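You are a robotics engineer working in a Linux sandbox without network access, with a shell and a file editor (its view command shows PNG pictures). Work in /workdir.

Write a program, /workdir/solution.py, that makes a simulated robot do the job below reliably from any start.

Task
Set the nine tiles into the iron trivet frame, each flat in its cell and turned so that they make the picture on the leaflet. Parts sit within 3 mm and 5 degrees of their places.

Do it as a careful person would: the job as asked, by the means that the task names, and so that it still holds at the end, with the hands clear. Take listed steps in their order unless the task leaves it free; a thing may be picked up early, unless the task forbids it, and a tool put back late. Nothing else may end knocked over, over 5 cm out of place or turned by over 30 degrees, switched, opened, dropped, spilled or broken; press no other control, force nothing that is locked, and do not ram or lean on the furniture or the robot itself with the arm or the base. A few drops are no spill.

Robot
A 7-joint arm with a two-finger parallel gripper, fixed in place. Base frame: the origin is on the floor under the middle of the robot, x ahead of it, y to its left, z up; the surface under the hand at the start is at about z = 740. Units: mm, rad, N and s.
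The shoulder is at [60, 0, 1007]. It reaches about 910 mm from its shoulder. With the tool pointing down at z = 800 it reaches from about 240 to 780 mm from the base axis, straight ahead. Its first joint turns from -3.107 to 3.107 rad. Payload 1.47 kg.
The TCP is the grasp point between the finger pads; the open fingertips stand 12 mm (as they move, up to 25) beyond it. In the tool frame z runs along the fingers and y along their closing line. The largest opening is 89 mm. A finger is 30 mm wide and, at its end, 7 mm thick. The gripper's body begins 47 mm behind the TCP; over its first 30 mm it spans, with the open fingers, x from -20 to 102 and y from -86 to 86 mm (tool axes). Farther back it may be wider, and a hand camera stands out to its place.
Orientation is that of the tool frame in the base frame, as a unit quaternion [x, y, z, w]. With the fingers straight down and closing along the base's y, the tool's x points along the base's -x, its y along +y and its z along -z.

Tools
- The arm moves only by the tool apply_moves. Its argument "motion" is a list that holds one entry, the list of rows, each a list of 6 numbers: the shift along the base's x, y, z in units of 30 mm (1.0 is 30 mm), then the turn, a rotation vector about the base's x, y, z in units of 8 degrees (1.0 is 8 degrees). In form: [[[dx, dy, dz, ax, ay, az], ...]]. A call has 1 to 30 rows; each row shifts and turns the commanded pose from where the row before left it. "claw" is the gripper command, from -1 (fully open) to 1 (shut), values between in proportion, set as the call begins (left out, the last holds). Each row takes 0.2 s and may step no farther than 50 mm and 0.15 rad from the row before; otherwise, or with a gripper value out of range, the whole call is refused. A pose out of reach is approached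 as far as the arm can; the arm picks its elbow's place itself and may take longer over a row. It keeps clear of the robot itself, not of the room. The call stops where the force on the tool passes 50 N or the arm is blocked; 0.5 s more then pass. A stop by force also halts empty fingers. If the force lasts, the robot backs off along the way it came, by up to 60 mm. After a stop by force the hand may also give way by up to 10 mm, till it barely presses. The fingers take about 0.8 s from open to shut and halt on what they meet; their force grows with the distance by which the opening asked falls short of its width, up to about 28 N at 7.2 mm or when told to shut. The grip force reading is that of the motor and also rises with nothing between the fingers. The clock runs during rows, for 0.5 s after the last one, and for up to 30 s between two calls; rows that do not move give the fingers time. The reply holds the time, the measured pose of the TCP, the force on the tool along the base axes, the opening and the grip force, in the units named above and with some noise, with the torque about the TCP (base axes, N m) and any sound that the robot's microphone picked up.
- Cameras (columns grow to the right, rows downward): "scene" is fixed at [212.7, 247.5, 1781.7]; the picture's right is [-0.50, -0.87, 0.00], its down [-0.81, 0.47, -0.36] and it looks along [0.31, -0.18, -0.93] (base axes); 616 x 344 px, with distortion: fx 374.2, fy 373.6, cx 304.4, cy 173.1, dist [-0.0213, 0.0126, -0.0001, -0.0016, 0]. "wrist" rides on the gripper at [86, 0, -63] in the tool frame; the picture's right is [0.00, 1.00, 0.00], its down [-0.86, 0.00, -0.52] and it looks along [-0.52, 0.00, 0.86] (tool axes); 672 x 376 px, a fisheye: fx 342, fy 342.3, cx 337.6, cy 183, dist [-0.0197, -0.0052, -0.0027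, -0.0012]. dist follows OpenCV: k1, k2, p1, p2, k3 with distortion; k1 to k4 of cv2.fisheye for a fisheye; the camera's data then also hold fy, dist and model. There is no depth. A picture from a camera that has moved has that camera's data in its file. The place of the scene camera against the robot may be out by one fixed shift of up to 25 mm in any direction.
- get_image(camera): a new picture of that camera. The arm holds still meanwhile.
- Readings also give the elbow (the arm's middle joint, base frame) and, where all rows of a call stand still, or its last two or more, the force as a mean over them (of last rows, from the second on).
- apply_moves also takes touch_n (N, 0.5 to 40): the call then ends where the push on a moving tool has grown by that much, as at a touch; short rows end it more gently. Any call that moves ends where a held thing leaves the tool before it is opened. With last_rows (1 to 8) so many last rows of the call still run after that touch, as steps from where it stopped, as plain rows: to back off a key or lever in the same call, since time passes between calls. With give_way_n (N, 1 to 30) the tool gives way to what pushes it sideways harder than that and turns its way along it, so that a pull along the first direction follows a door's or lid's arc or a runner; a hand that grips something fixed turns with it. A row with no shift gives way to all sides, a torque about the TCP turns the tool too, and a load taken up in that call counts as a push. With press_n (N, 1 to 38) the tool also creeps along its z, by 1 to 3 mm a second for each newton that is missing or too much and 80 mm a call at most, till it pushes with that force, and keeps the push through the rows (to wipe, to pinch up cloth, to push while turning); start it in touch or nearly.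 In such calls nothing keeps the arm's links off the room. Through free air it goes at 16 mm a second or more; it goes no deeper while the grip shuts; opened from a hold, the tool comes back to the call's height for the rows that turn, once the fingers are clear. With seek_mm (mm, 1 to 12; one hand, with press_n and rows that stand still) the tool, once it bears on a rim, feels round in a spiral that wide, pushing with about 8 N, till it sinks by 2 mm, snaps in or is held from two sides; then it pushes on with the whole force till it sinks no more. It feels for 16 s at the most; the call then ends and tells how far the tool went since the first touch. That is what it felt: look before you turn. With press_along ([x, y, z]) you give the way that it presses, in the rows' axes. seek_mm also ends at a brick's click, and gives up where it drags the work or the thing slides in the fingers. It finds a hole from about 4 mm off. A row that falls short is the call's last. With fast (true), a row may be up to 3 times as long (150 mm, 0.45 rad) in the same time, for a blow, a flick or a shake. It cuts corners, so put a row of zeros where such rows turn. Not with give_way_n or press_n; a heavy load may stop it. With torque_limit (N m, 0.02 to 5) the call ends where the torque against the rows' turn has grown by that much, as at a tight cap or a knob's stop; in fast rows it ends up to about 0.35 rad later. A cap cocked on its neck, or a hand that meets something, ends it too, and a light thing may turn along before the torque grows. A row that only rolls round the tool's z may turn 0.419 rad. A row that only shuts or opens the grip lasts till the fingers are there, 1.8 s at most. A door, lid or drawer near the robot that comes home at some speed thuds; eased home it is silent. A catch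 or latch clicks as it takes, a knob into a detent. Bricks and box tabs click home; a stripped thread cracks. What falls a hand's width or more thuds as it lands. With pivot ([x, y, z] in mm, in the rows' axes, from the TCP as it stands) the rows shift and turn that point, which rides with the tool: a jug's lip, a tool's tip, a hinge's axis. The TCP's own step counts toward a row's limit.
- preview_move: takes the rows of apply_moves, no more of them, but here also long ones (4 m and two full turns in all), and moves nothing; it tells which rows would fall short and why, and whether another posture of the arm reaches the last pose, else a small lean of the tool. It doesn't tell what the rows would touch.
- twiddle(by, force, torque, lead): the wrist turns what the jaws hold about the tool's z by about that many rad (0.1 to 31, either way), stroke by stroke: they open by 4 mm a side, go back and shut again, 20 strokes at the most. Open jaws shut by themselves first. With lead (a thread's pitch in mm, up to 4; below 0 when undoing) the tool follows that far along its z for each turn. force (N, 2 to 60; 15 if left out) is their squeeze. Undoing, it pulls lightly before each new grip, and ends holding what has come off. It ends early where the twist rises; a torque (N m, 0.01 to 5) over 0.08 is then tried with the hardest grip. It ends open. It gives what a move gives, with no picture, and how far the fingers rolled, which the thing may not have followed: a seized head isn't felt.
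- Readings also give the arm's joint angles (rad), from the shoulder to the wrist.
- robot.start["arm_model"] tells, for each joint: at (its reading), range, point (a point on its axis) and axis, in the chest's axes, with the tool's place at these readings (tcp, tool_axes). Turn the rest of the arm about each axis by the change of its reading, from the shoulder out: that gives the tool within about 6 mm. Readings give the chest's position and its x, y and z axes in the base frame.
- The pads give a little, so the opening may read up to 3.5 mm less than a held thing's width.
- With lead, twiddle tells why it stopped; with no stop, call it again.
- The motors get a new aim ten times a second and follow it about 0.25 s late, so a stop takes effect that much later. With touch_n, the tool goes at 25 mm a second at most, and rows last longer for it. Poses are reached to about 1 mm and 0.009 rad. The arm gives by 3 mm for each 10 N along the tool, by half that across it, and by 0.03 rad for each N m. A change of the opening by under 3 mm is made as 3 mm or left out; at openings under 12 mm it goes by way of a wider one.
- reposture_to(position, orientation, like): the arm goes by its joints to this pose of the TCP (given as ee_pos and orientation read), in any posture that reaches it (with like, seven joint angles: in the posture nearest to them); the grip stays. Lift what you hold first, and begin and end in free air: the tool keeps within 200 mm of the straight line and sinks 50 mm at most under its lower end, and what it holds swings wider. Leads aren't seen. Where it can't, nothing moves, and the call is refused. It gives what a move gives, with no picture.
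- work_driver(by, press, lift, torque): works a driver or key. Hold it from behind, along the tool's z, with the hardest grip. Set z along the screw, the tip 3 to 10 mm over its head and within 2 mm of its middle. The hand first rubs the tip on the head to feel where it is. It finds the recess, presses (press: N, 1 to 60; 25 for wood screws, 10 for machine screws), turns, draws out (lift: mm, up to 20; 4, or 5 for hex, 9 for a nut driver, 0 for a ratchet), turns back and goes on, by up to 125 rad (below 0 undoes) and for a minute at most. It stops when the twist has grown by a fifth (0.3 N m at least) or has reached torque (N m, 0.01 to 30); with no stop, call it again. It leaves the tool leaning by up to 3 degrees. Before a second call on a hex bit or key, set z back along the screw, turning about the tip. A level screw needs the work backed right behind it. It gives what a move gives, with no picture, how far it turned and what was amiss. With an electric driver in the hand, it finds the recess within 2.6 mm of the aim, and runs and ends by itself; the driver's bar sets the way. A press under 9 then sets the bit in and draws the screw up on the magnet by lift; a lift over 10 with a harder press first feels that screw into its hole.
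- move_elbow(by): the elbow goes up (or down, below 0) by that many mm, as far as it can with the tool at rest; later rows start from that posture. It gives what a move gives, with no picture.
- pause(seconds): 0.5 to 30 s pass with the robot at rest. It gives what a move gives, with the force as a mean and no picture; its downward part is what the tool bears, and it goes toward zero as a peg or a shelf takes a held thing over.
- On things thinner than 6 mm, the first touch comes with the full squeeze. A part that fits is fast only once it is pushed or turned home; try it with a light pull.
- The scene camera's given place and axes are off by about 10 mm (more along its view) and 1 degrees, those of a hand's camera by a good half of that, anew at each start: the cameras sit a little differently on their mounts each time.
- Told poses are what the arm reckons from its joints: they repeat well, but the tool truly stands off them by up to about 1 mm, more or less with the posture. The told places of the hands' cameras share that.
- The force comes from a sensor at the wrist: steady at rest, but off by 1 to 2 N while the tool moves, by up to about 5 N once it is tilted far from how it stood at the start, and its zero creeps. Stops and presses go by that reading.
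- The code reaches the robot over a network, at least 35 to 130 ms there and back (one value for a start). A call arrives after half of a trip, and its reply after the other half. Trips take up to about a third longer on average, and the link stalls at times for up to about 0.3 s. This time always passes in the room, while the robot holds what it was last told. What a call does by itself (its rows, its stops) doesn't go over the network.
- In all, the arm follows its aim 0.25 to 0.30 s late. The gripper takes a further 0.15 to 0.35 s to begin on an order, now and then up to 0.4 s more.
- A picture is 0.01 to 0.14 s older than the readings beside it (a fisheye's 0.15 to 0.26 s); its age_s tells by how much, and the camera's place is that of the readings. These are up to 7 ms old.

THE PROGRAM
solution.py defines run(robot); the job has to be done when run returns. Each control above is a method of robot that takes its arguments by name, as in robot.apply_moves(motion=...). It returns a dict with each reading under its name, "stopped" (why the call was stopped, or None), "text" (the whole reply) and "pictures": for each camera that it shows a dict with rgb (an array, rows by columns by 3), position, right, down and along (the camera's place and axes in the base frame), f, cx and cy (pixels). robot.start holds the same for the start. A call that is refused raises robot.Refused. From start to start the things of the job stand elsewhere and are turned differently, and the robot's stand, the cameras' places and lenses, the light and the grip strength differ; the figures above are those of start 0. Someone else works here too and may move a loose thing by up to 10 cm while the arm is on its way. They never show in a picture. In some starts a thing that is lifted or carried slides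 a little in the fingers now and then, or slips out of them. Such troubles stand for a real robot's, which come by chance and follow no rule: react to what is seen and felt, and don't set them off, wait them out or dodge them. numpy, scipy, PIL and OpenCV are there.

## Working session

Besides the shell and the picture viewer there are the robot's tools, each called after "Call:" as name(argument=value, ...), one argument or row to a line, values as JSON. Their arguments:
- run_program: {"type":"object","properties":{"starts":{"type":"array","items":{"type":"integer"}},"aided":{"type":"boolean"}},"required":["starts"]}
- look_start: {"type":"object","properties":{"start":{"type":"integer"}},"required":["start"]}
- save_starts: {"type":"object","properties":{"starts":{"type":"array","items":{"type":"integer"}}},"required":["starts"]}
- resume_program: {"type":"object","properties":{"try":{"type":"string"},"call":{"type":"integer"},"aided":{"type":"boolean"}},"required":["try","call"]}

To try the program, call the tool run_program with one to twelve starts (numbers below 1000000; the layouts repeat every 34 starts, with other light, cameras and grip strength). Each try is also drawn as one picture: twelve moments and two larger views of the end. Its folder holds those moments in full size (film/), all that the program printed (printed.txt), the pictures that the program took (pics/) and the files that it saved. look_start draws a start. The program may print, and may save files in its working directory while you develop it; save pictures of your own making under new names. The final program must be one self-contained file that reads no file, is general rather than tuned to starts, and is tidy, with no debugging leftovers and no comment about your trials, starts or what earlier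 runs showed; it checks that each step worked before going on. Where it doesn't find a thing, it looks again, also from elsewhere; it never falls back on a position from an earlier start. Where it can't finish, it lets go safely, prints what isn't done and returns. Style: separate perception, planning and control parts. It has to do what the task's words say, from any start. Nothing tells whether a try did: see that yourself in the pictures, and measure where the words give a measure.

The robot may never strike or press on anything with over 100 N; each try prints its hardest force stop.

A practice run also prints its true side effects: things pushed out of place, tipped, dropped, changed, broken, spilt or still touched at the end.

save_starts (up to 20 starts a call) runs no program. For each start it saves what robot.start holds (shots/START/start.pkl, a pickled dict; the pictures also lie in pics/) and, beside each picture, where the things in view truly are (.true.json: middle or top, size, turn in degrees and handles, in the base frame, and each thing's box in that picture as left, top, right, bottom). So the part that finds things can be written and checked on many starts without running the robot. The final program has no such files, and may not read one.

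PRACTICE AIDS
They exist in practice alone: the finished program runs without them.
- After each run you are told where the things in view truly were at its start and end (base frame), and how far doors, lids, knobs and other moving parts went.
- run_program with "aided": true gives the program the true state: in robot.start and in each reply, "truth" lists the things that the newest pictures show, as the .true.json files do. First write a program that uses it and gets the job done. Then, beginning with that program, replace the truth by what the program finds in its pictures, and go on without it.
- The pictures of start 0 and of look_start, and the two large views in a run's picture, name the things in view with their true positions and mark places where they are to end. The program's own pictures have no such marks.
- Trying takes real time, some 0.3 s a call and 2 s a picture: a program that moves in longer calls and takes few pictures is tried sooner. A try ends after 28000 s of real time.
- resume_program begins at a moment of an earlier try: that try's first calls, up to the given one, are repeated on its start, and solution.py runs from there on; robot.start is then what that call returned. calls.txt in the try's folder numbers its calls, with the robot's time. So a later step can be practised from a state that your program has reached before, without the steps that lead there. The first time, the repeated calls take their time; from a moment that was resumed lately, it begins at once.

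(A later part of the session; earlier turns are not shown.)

View /workdir/dev/a.png

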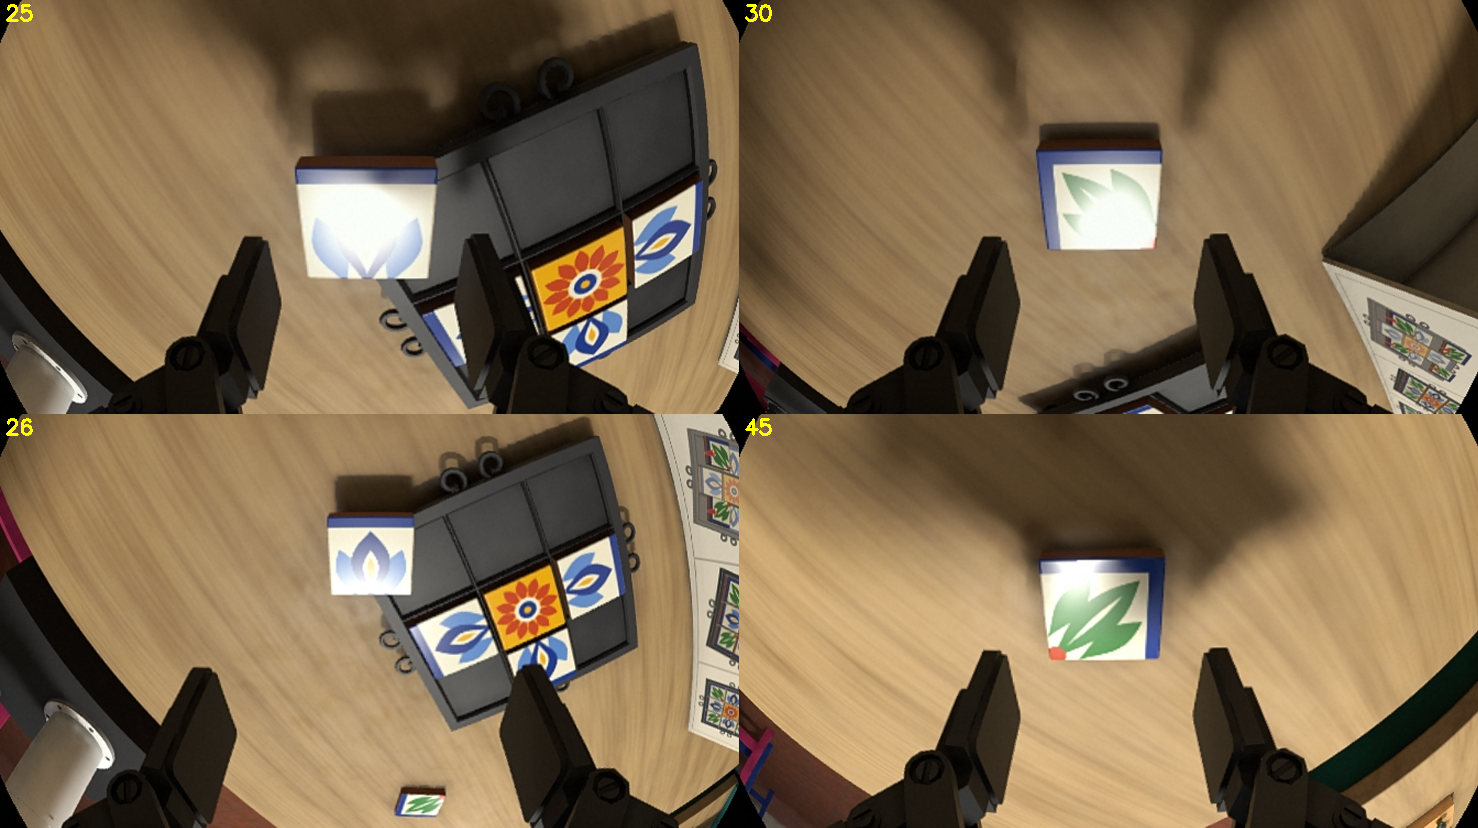

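```bash
cd /workdir && wc -l parts/*.py && cat parts/0_head.py parts/1_perception.py
```

```text
  173 parts/0_head.py
  302 parts/1_perception.py
  208 parts/2_frame.py
  371 parts/3_planning.py
  105 parts/4_control.py
  363 parts/5_job.py
 1522 total
"""Set the nine tiles into the trivet frame so that they make the leaflet's picture.

Parts: geometry, perception, planning, control and the job itself.
Lengths are in mm and angles in rad; a pose is a 4 x 4 matrix in the base frame.
"""
import itertools
from dataclasses import dataclass, field, replace

import cv2
import numpy as np
from scipy.optimize import least_squares
from scipy.spatial.transform import Rotation
import pickle, time, traceback #DEBUG
LOG = globals().get('LOG') or open('log.txt', 'w', buffering=1) #DEBUG
np.set_printoptions(precision=2, suppress=True, linewidth=170) #DEBUG
def brief(pose): return '%s %.1f %.1f' % (pose[:3, 3].round(1), np.degrees(yaw_of(pose)), np.degrees(tilt_of(pose))) #DEBUG

# =============================================================================
# Geometry
# =============================================================================

QUARTER = np.pi / 2
TABLE_Z = 740.0

# A tile's pose is that of the middle of its face, z up, x toward a blue border.
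TILE_HALF = 25.0
TILE_THICKNESS = 11.0
LYING_Z = TABLE_Z + TILE_THICKNESS

# The frame's pose is that of its middle at the height of the rim.
FRAME_HALF = 90.5
FRAME_HEIGHT = 23.0
SCROLL_REACH = 107.0
SCROLL_HALF_WIDTH = 22.0
CELL_PITCH = 55.0
CELL_DEPTH = 5.0
CELLS = list(itertools.product((-1, 0, 1), repeat=2))

# The kinds of tile in the order of the leaflet's steps: middle, sides, corners.
KINDS = ("sunflower", "petal", "leaf")

# The leaflet stands like a tent. Its pose is that of the middle of its front foot, x to its back.
LEAFLET_HALF_WIDTH = 210.0
LEAFLET_DEPTH = 193.0
LEAFLET_HEIGHT = 265.0

# The tool's x points to the camera's side, its y along the closing line, its z along the fingers.
FULL_OPENING = 88.8
FINGER_HALF_WIDTH = 15.0
SHOULDER = np.array([60.0, 0.0, 1007.0])


def make_pose(position, rotation=np.eye(3)):
    pose = np.eye(4)
    pose[:3, :3] = rotation
    pose[:3, 3] = position
    return pose


def turn(rotation_vector):
    return cv2.Rodrigues(np.asarray(rotation_vector, float))[0]


def turn_vector(rotation):
    return Rotation.from_matrix(rotation).as_rotvec()


def flat_pose(x, y, z, yaw=0.0):
    return make_pose([x, y, z], turn([0, 0, yaw]))


def small_pose(step):
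    """The pose for a shift and a rotation vector, given as six numbers."""
    return make_pose(step[:3], turn(step[3:6]))


def shifted(pose, shift):
    return make_pose(pose[:3, 3] + shift, pose[:3, :3])


def at_height(pose, z):
    return shifted(pose, [0, 0, z - pose[2, 3]])


def invert(pose):
    return make_pose(-pose[:3, :3].T @ pose[:3, 3], pose[:3, :3].T)


def transform(pose, points):
    return np.asarray(points) @ pose[:3, :3].T + pose[:3, 3]


def yaw_of(pose):
    return np.arctan2(pose[1, 0], pose[0, 0])


def tilt_of(pose):
    return np.arccos(min(1.0, abs(pose[2, 2])))


def levelled(pose):
    return flat_pose(*pose[:3, 3], yaw_of(pose))


def bearing_of(pose):
    """The direction in which a pose lies, seen from the shoulder."""
    return np.arctan2(pose[1, 3] - SHOULDER[1], pose[0, 3] - SHOULDER[0])


def wrap(angle, period=2 * np.pi):
    return (angle + period / 2) % period - period / 2


def spacing(a, b):
    """The level distance between two poses."""
    return np.linalg.norm(a[:2, 3] - b[:2, 3])


def mismatch(a, b):
    """The distance and the angle between two poses."""
    return np.linalg.norm(a[:3, 3] - b[:3, 3]), np.linalg.norm(turn_vector(a[:3, :3].T @ b[:3, :3]))


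def lattice(*axes):
    return np.array(list(itertools.product(*axes)), float)


def fingertip_reach(opening):
    """How far the fingertips stand beyond the TCP: the fingers swing on an arc."""
    return np.interp(opening, [0, 31, 50, 56, 62, 71, 89], [24.8, 25.2, 23.2, 22.3, 21.3, 19.1, 12.7])


def seat_pose(frame, cell):
    """How a tile lies in a cell to make the leaflet's picture: the blue borders run round the outside."""
    yaw = np.arctan2(cell[1], cell[0]) - (QUARTER / 2 if kind_for(cell) == "leaf" else 0)
    return frame @ flat_pose(*CELL_PITCH * np.array(cell), TILE_THICKNESS - CELL_DEPTH, yaw)


def kind_for(cell):
    return KINDS[abs(cell[0]) + abs(cell[1])]


def box_surface(x, y, z, step):
    """Points on the faces of a box that spans these three ranges."""
    ticks = [np.linspace(low, high, int(np.ceil(abs(high - low) / step)) + 1) for low, high in (x, y, z)]
    points = lattice(*ticks)
    return points[np.any([np.isin(points[:, axis], ticks[axis][[0, -1]]) for axis in range(3)], axis=0)]


@dataclass
class Solid:
    """A convex body, given by the outward normals of its faces and their distances from its pose."""
    pose: np.ndarray
    normals: np.ndarray
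    offsets: np.ndarray

    def distance(self, points):
        """How far the nearest point is outside (at least), or below nought inside."""
        heights = transform(invert(self.pose), points) @ self.normals.T - self.offsets
        return float(heights.max(1).min())


def block(pose, half_x, half_y):
    """A box that reaches down into the table, with the pose in the middle of its top."""
    return Solid(pose, np.vstack([np.eye(3), -np.eye(3)[:2]]), np.array([half_x, half_y, 0, half_x, half_y]))


def leaflet_solid(pose):
    rise, run = np.array([LEAFLET_HEIGHT, LEAFLET_DEPTH / 2]) / np.hypot(LEAFLET_HEIGHT, LEAFLET_DEPTH / 2)
    return Solid(pose, np.array([[-rise, 0, run], [rise, 0, run], [0, 1, 0], [0, -1, 0], [0, 0, 1]]),
                 np.array([0, rise * LEAFLET_DEPTH, LEAFLET_HALF_WIDTH, LEAFLET_HALF_WIDTH, LEAFLET_HEIGHT]))


# =============================================================================
# Perception
# =============================================================================

WHITE, NAVY, SKY = (232, 222, 196), (36, 54, 130), (88, 134, 200)
GREEN, RED, AMBER = (52, 116, 50), (190, 58, 30), (236, 160, 24)
PATTERN_HALF = 22.5
PATTERN_STEP = 0.5


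def lens(base, tip, half_width):
    """The outline of a pointed leaf."""
    base, tip = np.array(base, float), np.array(tip, float)
    along = np.linspace(0, 1, 60)[:, None]
    across = (tip - base)[::-1] * [-1, 1] / np.linalg.norm(tip - base)
    spine = base + along * (tip - base)
    bulge = half_width * np.sin(np.pi * along ** 1.24) * across
    return np.vstack([spine + bulge, (spine - bulge)[::-1]])


def compass(count):
    """That many unit vectors, evenly spread."""
    angles = np.linspace(0, 2 * np.pi, count, endpoint=False)
    return np.column_stack([np.cos(angles), np.sin(angles)])


def glaze(kind):
    """The ground colour of a kind of tile and the shapes that are painted on it, in order."""
    border = np.array([[18.6, -30], [30, -30], [30, 30], [18.6, 30]])
    circle = compass(90)
    if kind == "petal":
        side = lens((-27.83, 8.28), (4.93, 18.48), 6.56)
        return WHITE, [(NAVY, border), (SKY, side), (SKY, side * [1, -1]),
                       (NAVY, lens((-28.44, 0), (16.02, 0), 11.43)),
                       (WHITE, lens((-22.08, 0), (4.6, 0), 4.7)),
                       (AMBER, lens((-15.13, 0), (-0.48, 0), 2.06))]
    if kind == "leaf":
        side = lens((-11.58, -24.18), (16.44, -4.43), 5.57)
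        return WHITE, [(NAVY, border), (NAVY, border[:, ::-1]), (GREEN, side), (GREEN, side[:, ::-1]),
                       (GREEN, lens((-24.49, -24.49), (15.08, 15.08), 8.16)),
                       (WHITE, lens((-17.18, -17.18), (8.43, 8.43), 1.41)),
                       (RED, 4.38 * circle - 21.42)]
    rays = [(RED, lens(6.61 * way, 23.87 * way, 3.93)) for way in compass(12)]
    return AMBER, rays + [(WHITE, 9.61 * circle), (NAVY, 6.56 * circle), (AMBER, 2.65 * circle)]


def paint(kind, step):
    """The face of a tile as an image with pixels of that size: columns along x, rows along y."""
    fine, (ground, shapes) = 20, glaze(kind)
    image = np.full((int(2 * PATTERN_HALF * fine),) * 2 + (3,), ground, np.uint8)
    for colour, outline in shapes:
        corners = np.round(((outline + PATTERN_HALF) * fine - 0.5) * 16).astype(np.int32)
        cv2.fillPoly(image, [corners], colour, shift=4)
    size = round(2 * PATTERN_HALF / step)
    return cv2.resize(image.astype(np.float32), (size, size), interpolation=cv2.INTER_AREA)


def plane_grid(half, step):
    """The points of a square image that lies in the plane z = 0."""
    ticks = np.arange(step / 2 - half, half, step)
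    x, y = np.meshgrid(ticks, ticks)
    return np.stack([x, y, np.zeros_like(x)], -1)


def blur(image, sigma):
    return cv2.GaussianBlur(image, (0, 0), sigma, borderType=cv2.BORDER_REFLECT)


SEARCH_STEP = 3.0
SURE_SCORE = 0.72
FACE_GRID = plane_grid(PATTERN_HALF, PATTERN_STEP)
FACE_CORNERS = lattice([-18, 18], [-18, 18], [0])
PATTERNS = {kind: paint(kind, PATTERN_STEP) for kind in KINDS}


def contrasts(image):
    """A coarse image with its contrast evened out, so that shade and glare matter little."""
    detail = blur(image, 0.6) - blur(image, 2.5)
    return detail / np.sqrt(blur((detail ** 2).sum(-1), 2.5) + 40)[..., None]


THUMBNAILS = {kind: contrasts(paint(kind, SEARCH_STEP)) for kind in KINDS}


@dataclass(eq=False)
class Tile:
    kind: str
    pose: np.ndarray
    score: float = 0.0

    def corners(self, margin=0.0):
        side = [-TILE_HALF - margin, TILE_HALF + margin]
        return transform(self.pose, lattice(side, side, [-TILE_THICKNESS - margin, margin]))

    def pose_like(self, other):
        """Its pose; for the sunflower, which looks the same after a quarter turn, the one nearest to `other`."""
        quarters = round(wrap(yaw_of(other) - yaw_of(self.pose)) / QUARTER) if self.kind == "sunflower" else 0
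        return self.pose @ flat_pose(0, 0, 0, quarters * QUARTER)

    def lies_like(self, kind, pose, distance, angle):
        off, turned = mismatch(self.pose_like(pose), pose)
        return self.kind == kind and off < distance and turned < angle


def seated_tiles(frame, cells):
    return [Tile(kind_for(cell), seat_pose(frame, cell)) for cell in cells]


class View:
    """A picture of the wrist camera, with the tool's pose and the opening at that moment."""

    def __init__(self, picture, tool, opening, mount):
        self.lens = {key: picture[key] for key in ("f", "fy", "cx", "cy", "dist")}
        self.rgb = np.asarray(picture["rgb"], np.float32)
        axes = np.column_stack([picture["right"], picture["down"], picture["along"]])
        self.told = make_pose(picture["position"], Rotation.from_matrix(axes).as_matrix())
        self.tool, self.opening = tool, opening
        self.set_mount(mount)

    def set_mount(self, mount):
        """Take the camera to sit that far off its told pose, and mark the pixels that show the table."""
        self.pose = self.told @ mount
        rows, columns = np.indices(self.rgb.shape[:2])
        radius = np.hypot(columns - self.lens["cx"], rows - self.lens["cy"])
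        self.usable = (radius < 1.01 * self.lens["f"]).astype(np.uint8)
        self.usable[[0, -1]] = self.usable[:, [0, -1]] = 0
        inner, tip = self.opening / 2, fingertip_reach(self.opening)
        for side in (-1, 1):
            finger = lattice([-16, 16], side * np.array([inner, inner + 9]), [tip + 1, tip - 50])
            knuckle = lattice([-16, 18], side * np.array([inner, inner + 20]), [tip - 42, tip - 60])
            self.cover(self.usable, transform(self.tool, finger))
            self.cover(self.usable, transform(self.tool, knuckle))

    def cover(self, mask, corners):
        """Clear the part of the mask where a convex body shows."""
        pixels = self.project(corners)
        if np.abs(pixels).max() < 1000:
            cv2.fillConvexPoly(mask, cv2.convexHull(np.round(pixels).astype(np.int32)), 0)

    def project(self, points, camera=None):
        x, y, z = np.moveaxis(transform(invert(self.pose if camera is None else camera), points), -1, 0)
        radius = np.hypot(x, y) + 1e-9
        angle = np.minimum(np.arctan2(radius, z), 1.5)
        scale = angle * np.polyval([*self.lens["dist"][::-1], 1], angle ** 2) / radius
        return np.stack([self.lens["f"] * scale * x + self.lens["cx"],
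                         self.lens["fy"] * scale * y + self.lens["cy"]], -1)

    def sample(self, points, mask=None):
        """The colours at a two-dimensional array of points, and which of them are in sight."""
        pixels = self.project(points).astype(np.float32)
        colours = cv2.remap(self.rgb, pixels, None, cv2.INTER_LINEAR, borderMode=cv2.BORDER_REPLICATE)
        seen = cv2.remap(self.usable if mask is None else mask, pixels, None, cv2.INTER_NEAREST)
        return colours, seen > 0

    def pixel_size(self, point):
        """How many mm of a level surface one pixel spans at that point."""
        ray = self.pose[:3, 3] - point
        return np.linalg.norm(ray) ** 1.5 / abs(ray[2]) ** 0.5 / self.lens["f"]


# ---- Tiles ------------------------------------------------------------------

def band_pass(image, sigma):
    """The detail of a face image, without its grain and its light and shade; colour counts less."""
    image = image @ np.float32([[0.30, 0.25, -0.08], [0.59, -0.21, -0.17], [0.11, -0.04, 0.25]])
    return blur(image, sigma / PATTERN_STEP) - blur(image, (3 + 2 * sigma) / PATTERN_STEP)


def fit_tile(view, kind, pose, free, sigmas=(2.0, 1.0, 0.4)):
    """Move a tile's pose till its pattern lies on the picture.

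    With `free` all six freedoms are fitted, else only those within the face's plane.
    """
    x, y = FACE_GRID[..., 0], FACE_GRID[..., 1]
    softness = 0.7 * view.pixel_size(pose[:3, 3]) / PATTERN_STEP
    freedoms = list(range(6)) if free else [0, 1, 5]
    score = 0.0
    for sigma in sigmas:
        pattern = band_pass(blur(PATTERNS[kind], softness), sigma)
        for _ in range(8):
            colours, seen = view.sample(transform(pose, FACE_GRID))
            if seen.mean() < 0.6:
                return Tile(kind, pose, 0.0)
            weight = np.clip(2 * blur(seen.astype(np.float32), 3) - 1, 0, 1)[..., None]
            detail = band_pass(colours, sigma) * weight
            model = pattern * weight
            model = model * np.sqrt((detail ** 2).sum((0, 1)) / (model ** 2).sum((0, 1)))
            overlap, power, energy = (blur((a * b).sum(-1), 4 / PATTERN_STEP) for a, b in
                                      ((detail, model), (model, model), (detail, detail)))
            score = float(np.mean(overlap / np.sqrt(power * energy + 1e-6)))
            model = model * np.maximum(overlap / (power + 1e-6), 0)[..., None]
            slope_y, slope_x = np.gradient((model + detail) / 2, PATTERN_STEP, axis=(0, 1))
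            eye = invert(pose)[:3, :3] @ view.pose[:3, 3] + invert(pose)[:3, 3]
            slope_z = (slope_x * (x - eye[0])[..., None] + slope_y * (y - eye[1])[..., None]) / eye[2]
            x3, y3 = x[..., None], y[..., None]
            slopes = np.stack([slope_x, slope_y, slope_z, slope_z * y3, -slope_z * x3,
                               slope_y * x3 - slope_x * y3], -1)
            error = detail - model
            unrest = blur((error ** 2).sum(-1), 2 / PATTERN_STEP)
            trust = (1 / np.sqrt(unrest + np.median(unrest) + 1e-3))[..., None]
            jacobian = (slopes * trust[..., None]).reshape(-1, 6)[:, freedoms]
            normal = jacobian.T @ jacobian
            step = np.zeros(6)
            step[freedoms] = -np.linalg.solve(normal + np.diag(1e-4 * np.diag(normal) + 1e-6),
                                              jacobian.T @ (error * trust).ravel())
            size = np.abs(step * [1, 1, 1, 25, 25, 25]).max()
            pose = pose @ small_pose(step * min(1.0, 4.0 / (size + 1e-9)))
            if size < 0.05 * sigma:
                break
    return Tile(kind, pose, score)


def guess_tiles(view, middle, half, kinds=KINDS):
    """Likely tiles in a level square round `middle`, by correlation at all turns; the best first."""
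    grid = plane_grid(half, SEARCH_STEP)
    guesses = []
    for yaw in np.arange(0, QUARTER - 0.01, QUARTER / 9):
        plane = flat_pose(*middle, yaw)
        colours, seen = view.sample(transform(plane, grid))
        image = contrasts(colours)
        size = len(THUMBNAILS["leaf"])
        in_sight = cv2.matchTemplate(seen.astype(np.float32), np.ones((size, size), np.float32),
                                     cv2.TM_CCORR) > 0.7 * size ** 2
        for kind in kinds:
            for quarters in range(1 if kind == "sunflower" else 4):
                thumbnail = np.ascontiguousarray(np.rot90(THUMBNAILS[kind], -quarters))
                match = cv2.matchTemplate(image, thumbnail, cv2.TM_CCOEFF_NORMED) * in_sight
                peaks = (match > 0.35) & (match == cv2.dilate(match, np.ones((9, 9))))
                for row, column in zip(*np.nonzero(peaks)):
                    place = grid[row, column, :2] + PATTERN_HALF - SEARCH_STEP / 2
                    guesses.append(Tile(kind, plane @ flat_pose(*place, 0, quarters * QUARTER), match[row, column]))
    return sorted(guesses, key=lambda tile: -tile.score)


def distinct(tiles, apart=25.0):
    """The best tile of each group that stand for the same one."""
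    kept = []
    for tile in sorted(tiles, key=lambda tile: -tile.score):
        if all(spacing(tile.pose, other.pose) > apart for other in kept):
            kept.append(tile)
    return kept


def square_up(view, pose):
    """A sunflower's rays repeat every 30 degrees: take the turn with which its corners are amber."""
    def amber(candidate):
        colours, seen = view.sample(transform(candidate, lattice([-21, 21], [-21, 21], [0]))[None])
        return np.mean(seen * (colours[..., 1] - colours[..., 2]) / (colours.sum(-1) + 20))

    return max((pose @ flat_pose(0, 0, 0, twelfths * np.pi / 6) for twelfths in (0, -1, 1)), key=amber)


def over_frame(point, frame, margin=0.0):
    return np.abs(transform(invert(frame), point)[:2]).max() < FRAME_HALF + margin


def find_tiles(view, middle, half, frame=None, leaflet=None, free=False):
    """The tiles that show in a level square round `middle`; those over the frame lie at its height."""
    eye, found = view.pose[:3, 3], []
    for guess in distinct(guess_tiles(view, middle, half))[:16]:
        pose, ray = guess.pose, guess.pose[:3, 3] - eye
        if guess.score < 0.45:
            break
        if leaflet is not None and leaflet_solid(leaflet).distance(eye + np.linspace(0, 1, 99)[:, None] * ray) < 0:
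            continue
        if frame is not None:
            raised = eye + ray * (frame[2, 3] + TILE_THICKNESS - CELL_DEPTH - eye[2]) / ray[2]
            if over_frame(raised, frame):
                pose = make_pose(raised, pose[:3, :3])
        tile = fit_tile(view, guess.kind, pose, False, (2.0, 1.0))
        if tile.kind == "sunflower":
            tile = fit_tile(view, tile.kind, square_up(view, tile.pose), False, (1.0,))
        if free:
            tile = fit_tile(view, tile.kind, tile.pose, True)
        if tile.score > SURE_SCORE:
            found.append(tile)
    return distinct(found, 15.0)


def steadied(tile):
    """The tile without the slight tilt that is only the fit's noise."""
    if abs(tile.pose[2, 3] - LYING_Z) < 4.5 and tilt_of(tile.pose) < 0.12:
        return Tile(tile.kind, at_height(levelled(tile.pose), LYING_Z), tile.score)
    return Tile(tile.kind, levelled(tile.pose), tile.score) if tilt_of(tile.pose) < 0.03 else tile


def find_held_tile(view, kind, expected):
    """The tile between the fingers, which may have slid from where it is expected, or None."""
    tile = fit_tile(view, kind, expected, True, (3.0, 2.0, 1.0, 0.4))
    if tile.score < 0.9:
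        guesses = guess_tiles(view, expected[:3, 3], 60, [kind])[:3]
        tile = max([tile] + [fit_tile(view, kind, guess.pose_like(expected), True, (3.0, 2.0, 1.0, 0.4))
                             for guess in guesses], key=lambda candidate: candidate.score)
    print('  held %.2f' % tile.score, brief(invert(expected) @ tile.pose), 'tilt', np.degrees(turn_vector((invert(expected) @ tile.pose)[:3, :3])), file=LOG) #DEBUG
    return steadied(tile) if tile.score > SURE_SCORE and tile.lies_like(kind, expected, 30, 0.9) else None


def is_seated(tile, seat):
    """Whether all corners of a tile's face are where they are when it lies flat in its cell."""
    square = lattice([-TILE_HALF, TILE_HALF], [-TILE_HALF, TILE_HALF], [0])
    off = transform(invert(seat) @ tile.pose_like(seat), square) - square
    return np.abs(off[:, :2]).max() < 2.8 and off[:, 2].max() < 2.0
```

```bash
cd /workdir && cat parts/2_frame.py
```

```text
# ---- Table, frame and leaflet -----------------------------------------------

MAP_MIDDLE = (600.0, 0.0)
MAP_HALF = 640.0
MAP_STEP = 4.0
MAP_GRID = plane_grid(MAP_HALF, MAP_STEP)


def warmth(colours):
    """High on the wooden table, about nought on iron and on paper."""
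    return np.log((colours[..., 0] + 6) / (colours[..., 2] + 6))


def wood_warmth(views):
    samples = [view.sample(transform(flat_pose(*MAP_MIDDLE, TABLE_Z), plane_grid(300, 20))) for view in views]
    return np.median(np.concatenate([warmth(colours)[seen] for colours, seen in samples]))


def is_bare(views, place):
    """Whether most of the views that show that place of the table show plain wood there."""
    wood, votes = wood_warmth(views), []
    for view in views:
        colours, seen = view.sample(transform(flat_pose(*place, TABLE_Z), plane_grid(55, 5)))
        if seen.mean() > 0.9:
            votes.append(np.mean(np.abs(warmth(colours)[seen] - wood) < 0.3) > 0.97)
    return 2 * sum(votes) > len(votes)


def turned_maps(views, z, yaws):
    """For each yaw a level plane at that height, and what each view shows on it."""
    maps = [view.sample(transform(flat_pose(*MAP_MIDDLE, z), MAP_GRID)) for view in views]
    maps = [np.dstack([colours, seen.astype(np.float32)]) for colours, seen in maps]
    for yaw in yaws:
        warp = cv2.getRotationMatrix2D(((len(MAP_GRID) - 1) / 2,) * 2, np.degrees(yaw), 1.0)
        turned = [cv2.warpAffine(image, warp, MAP_GRID.shape[:2]) for image in maps]
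        yield flat_pose(*MAP_MIDDLE, z, yaw), [(image[..., :3], image[..., 3] > 0.99) for image in turned]


def slid(image, distance, axis):
    """The map as seen that many mm farther along x (axis 0) or y (axis 1)."""
    return np.roll(image, -round(distance / MAP_STEP), 1 - axis)


def edge_score(maps, step_of, axis, gap, length):
    """How much of a line across `axis` shows a step, from 0 to 1, as a mean over the views."""
    total = count = 0
    for colours, seen in maps:
        both = slid(seen, -gap, axis) & slid(seen, gap, axis)
        total = total + both * np.clip(step_of(slid(colours, -gap, axis), slid(colours, gap, axis)), 0, 1)
        count = count + both
    size = round(length / MAP_STEP) | 1
    mean = (total / np.maximum(count, 1)).astype(np.float32)
    return cv2.blur(mean, (size, 3) if axis else (3, size), borderType=cv2.BORDER_CONSTANT)


def peak(planes, scores, least):
    """The pose in the middle of the highest peak of these scored planes, or None if it is too low."""
    scores = np.array(scores)
    if scores.max() < least:
        return None
    top = np.nonzero(scores > 0.95 * scores.max())
    weights = scores[top] - 0.95 * scores.max()
    poses = [planes[index] @ flat_pose(*MAP_GRID[row, column]) for index, row, column in zip(*top)]
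    best = poses[np.argmax(weights)]
    weights *= [spacing(pose, best) < 50 and mismatch(pose, best)[1] < 0.3 for pose in poses]
    print('peak %.2f' % scores.max(), file=LOG) #DEBUG
    return flat_pose(*np.average([[*pose[:3, 3], yaw_of(pose)] for pose in poses], 0, weights))


def find_frame(views):
    """The rough pose of the square that has wood on all four sides, or None."""
    planes, scores = [], []
    for plane, maps in turned_maps(views, TABLE_Z + FRAME_HEIGHT, np.radians(np.arange(-45, 45, 5))):
        sides = []
        for axis, way in itertools.product((0, 1), (-1, 1)):
            score = edge_score(maps, lambda a, b: way * (warmth(b) - warmth(a)) / 0.5, axis, 16, 2 * FRAME_HALF)
            sides.append(slid(blur(score, 2), way * FRAME_HALF, axis))
        planes.append(plane)
        scores.append((np.mean(sides, 0) + np.min(sides, 0)) / 2)
    return peak(planes, scores, 0.3)


def find_leaflet(views, frame):
    """The line behind the frame where wood gives way to paper, which is colder and bluer, or None."""
    wood = wood_warmth(views)

    def to_paper(near, far):
        gain = np.log((far + 6) / (near + 6))
        step = np.minimum(np.minimum(warmth(near), wood) - warmth(far), gain[..., 2])
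        return np.tanh(step / 0.2) * (np.abs(warmth(near) - wood) < 0.45) * (gain[..., 1] > -0.35)

    planes, scores = [], []
    for plane, maps in turned_maps(views, TABLE_Z, np.radians(np.arange(-44, 45, 1.5))):
        behind = transform(plane, MAP_GRID)[..., 0] > frame[0, 3]
        planes.append(plane)
        scores.append(behind * edge_score(maps, to_paper, 0, 4, 2 * LEAFLET_HALF_WIDTH))
    return peak(planes, scores, 0.3)


@dataclass
class Outline:
    """Rays of one view that graze the frame, each with the edge that it grazes, out of so many sought."""
    rays: np.ndarray
    points: np.ndarray
    ways: np.ndarray
    focal_length: float
    sought: int

    def errors(self, frame_in_camera):
        """How far each ray misses its edge, in pixels."""
        normals = np.cross(transform(frame_in_camera, self.points), self.ways @ frame_in_camera[:3, :3].T)
        return self.focal_length * (normals * self.rays).sum(1) / np.linalg.norm(normals, axis=1)


def step_in_profile(profile, in_sight, pixel):
    """Where a row of colours steps from iron to something warmer, or None. A pixel spans that many entries."""
    width = 2 * int(max(2.2 * pixel, 5))
    if len(profile) < width + 3:
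        return None
    rise = warmth(profile[width:]) - warmth(profile[:-width])
    rise = rise * (np.convolve(in_sight, np.ones(width + 1), "valid") > width) * (warmth(profile[:-width]) < 0.5)
    start = int(np.argmax(rise * np.linalg.norm(profile[width:] - profile[:-width], axis=1)))
    if start in (0, len(rise) - 1) or rise[start - 1:start + 2].min() < 0.15:
        return None
    window = profile[start:start + width + 1]
    change = window[-1] - window[0]
    share = np.clip((window - window[0]) @ change / (change @ change), 0, 1)
    return start + width + 0.5 - share.sum()


def trace_outline(view, frame, reach, tiles):
    """Find the frame's outline within `reach` of where it should show, but not behind these tiles.

    A side whose wall faces the camera is left out, as its top and its foot can't be told apart.
    """
    mask = view.usable.copy()
    for tile in tiles:
        view.cover(mask, tile.corners(0.5))
    stations = np.arange(SCROLL_HALF_WIDTH + 4, FRAME_HALF - 1 - reach / 2, 3.0)
    stations = np.r_[-stations, stations]
    step, sought, marks, points, ways = 0.2, 0, [], [], []
    across = FRAME_HALF + np.arange(-reach - 2, reach + 2, step)
    grid = np.stack(np.broadcast_arrays(across, np.add.outer(stations, [-1, 0, 1]).reshape(-1, 1), 0), -1)
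    for side in (flat_pose(0, 0, 0, quarters * QUARTER) for quarters in range(4)):
        eye = transform(invert(frame @ side), view.pose[:3, 3])
        if eye[0] - FRAME_HALF > 0.08 * eye[2]:
            continue
        colours, seen = view.sample(transform(frame @ side, grid), mask)
        profiles = colours.reshape(len(stations), 3, -1, 3).mean(1)
        for station, profile, in_sight in zip(stations, profiles, seen.reshape(len(stations), 3, -1).all(1)):
            point = transform(side, [FRAME_HALF, station, 0])
            index = step_in_profile(profile, in_sight, view.pixel_size(transform(frame, point)) / step)
            sought += in_sight.all()
            if index is not None:
                marks.append(transform(side, [across[0] + index * step, station, 0]))
                points.append(point)
                ways.append(side[:3, 1])
    rays = transform(invert(view.pose) @ frame, np.reshape(marks, (-1, 3)))
    return Outline(rays / np.linalg.norm(rays, axis=1, keepdims=True), np.reshape(points, (-1, 3)),
                   np.reshape(ways, (-1, 3)), view.lens["f"], sought)


def fit_robustly(errors, values, spreads):
    """The values that best explain these errors (pixels) and lie within about these spreads of nought."""
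    for _ in range(2):
        scale = 0.4 + 1.5 * np.median(np.abs(np.r_[errors(values), 0]))
        values = least_squares(lambda trial: np.r_[scale * np.arcsinh(errors(trial) / scale), trial / spreads],
                               values, x_scale="jac").x
    return values


def fit_frame(view, frame, tiles):
    """The frame's pose as this view shows it, close to the pose given, or None if it shows elsewhere."""
    def errors(values):
        return outline.errors(invert(view.pose) @ frame @ small_pose(values))

    outline = trace_outline(view, frame, 3.0, tiles)
    step = fit_robustly(errors, np.zeros(6), np.array([0.6, 0.6, 0.4, 0.002, 0.002, 0.003]))
    fitting = np.sum(np.abs(errors(step)) < 0.8)
    print('  frame fit', step[:3].round(2), np.degrees(step[3:]).round(2), np.abs(outline.ways).sum(0)[:2], fitting, 'of', outline.sought, file=LOG) #DEBUG
    return frame @ small_pose(step) if fitting >= 0.5 * outline.sought - 5 and np.abs(step[:3]).max() < 2.5 else None


def fit_mount(views, frame, filled_cells, mount, reaches):
    """How far the camera sits off its told pose, and the frame's pose, from views of the frame.

    The third value is the share of the outline's points that fit both.
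    """
    spreads = 0.3 * np.array([8, 8, 12, 0.02, 0.02, 0.02, 100, 100, 0.3, 0.002, 0.002, 1])
    level = at_height(levelled(frame), TABLE_Z + FRAME_HEIGHT)
    values = np.r_[mount[:3, 3], turn_vector(mount[:3, :3]), np.zeros(6)]
    for reach in reaches:
        for view in views:
            view.set_mount(small_pose(values[:6]))
        frame = level @ small_pose(values[6:])
        outlines = [trace_outline(view, frame, reach, seated_tiles(frame, filled_cells)) for view in views]

        def errors(trial):
            return np.concatenate([outline.errors(invert(view.told @ small_pose(trial)) @ level @ small_pose(trial[6:]))
                                   for view, outline in zip(views, outlines)])

        values = fit_robustly(errors, values, spreads)
    left = np.abs(errors(values))
    print('mount', values[:3].round(2), np.degrees(values[3:6]).round(2), 'frame', (level @ small_pose(values[6:]))[:3, 3].round(1), np.degrees(values[9:]).round(2), [(len(o.rays), int(o.sought)) for o in outlines], np.percentile(left, [50, 90]).round(2), file=LOG) #DEBUG
    sought = max(sum(outline.sought for outline in outlines), 100)
    return small_pose(values[:6]), level @ small_pose(values[6:]), np.sum(left < 2) / sought
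```

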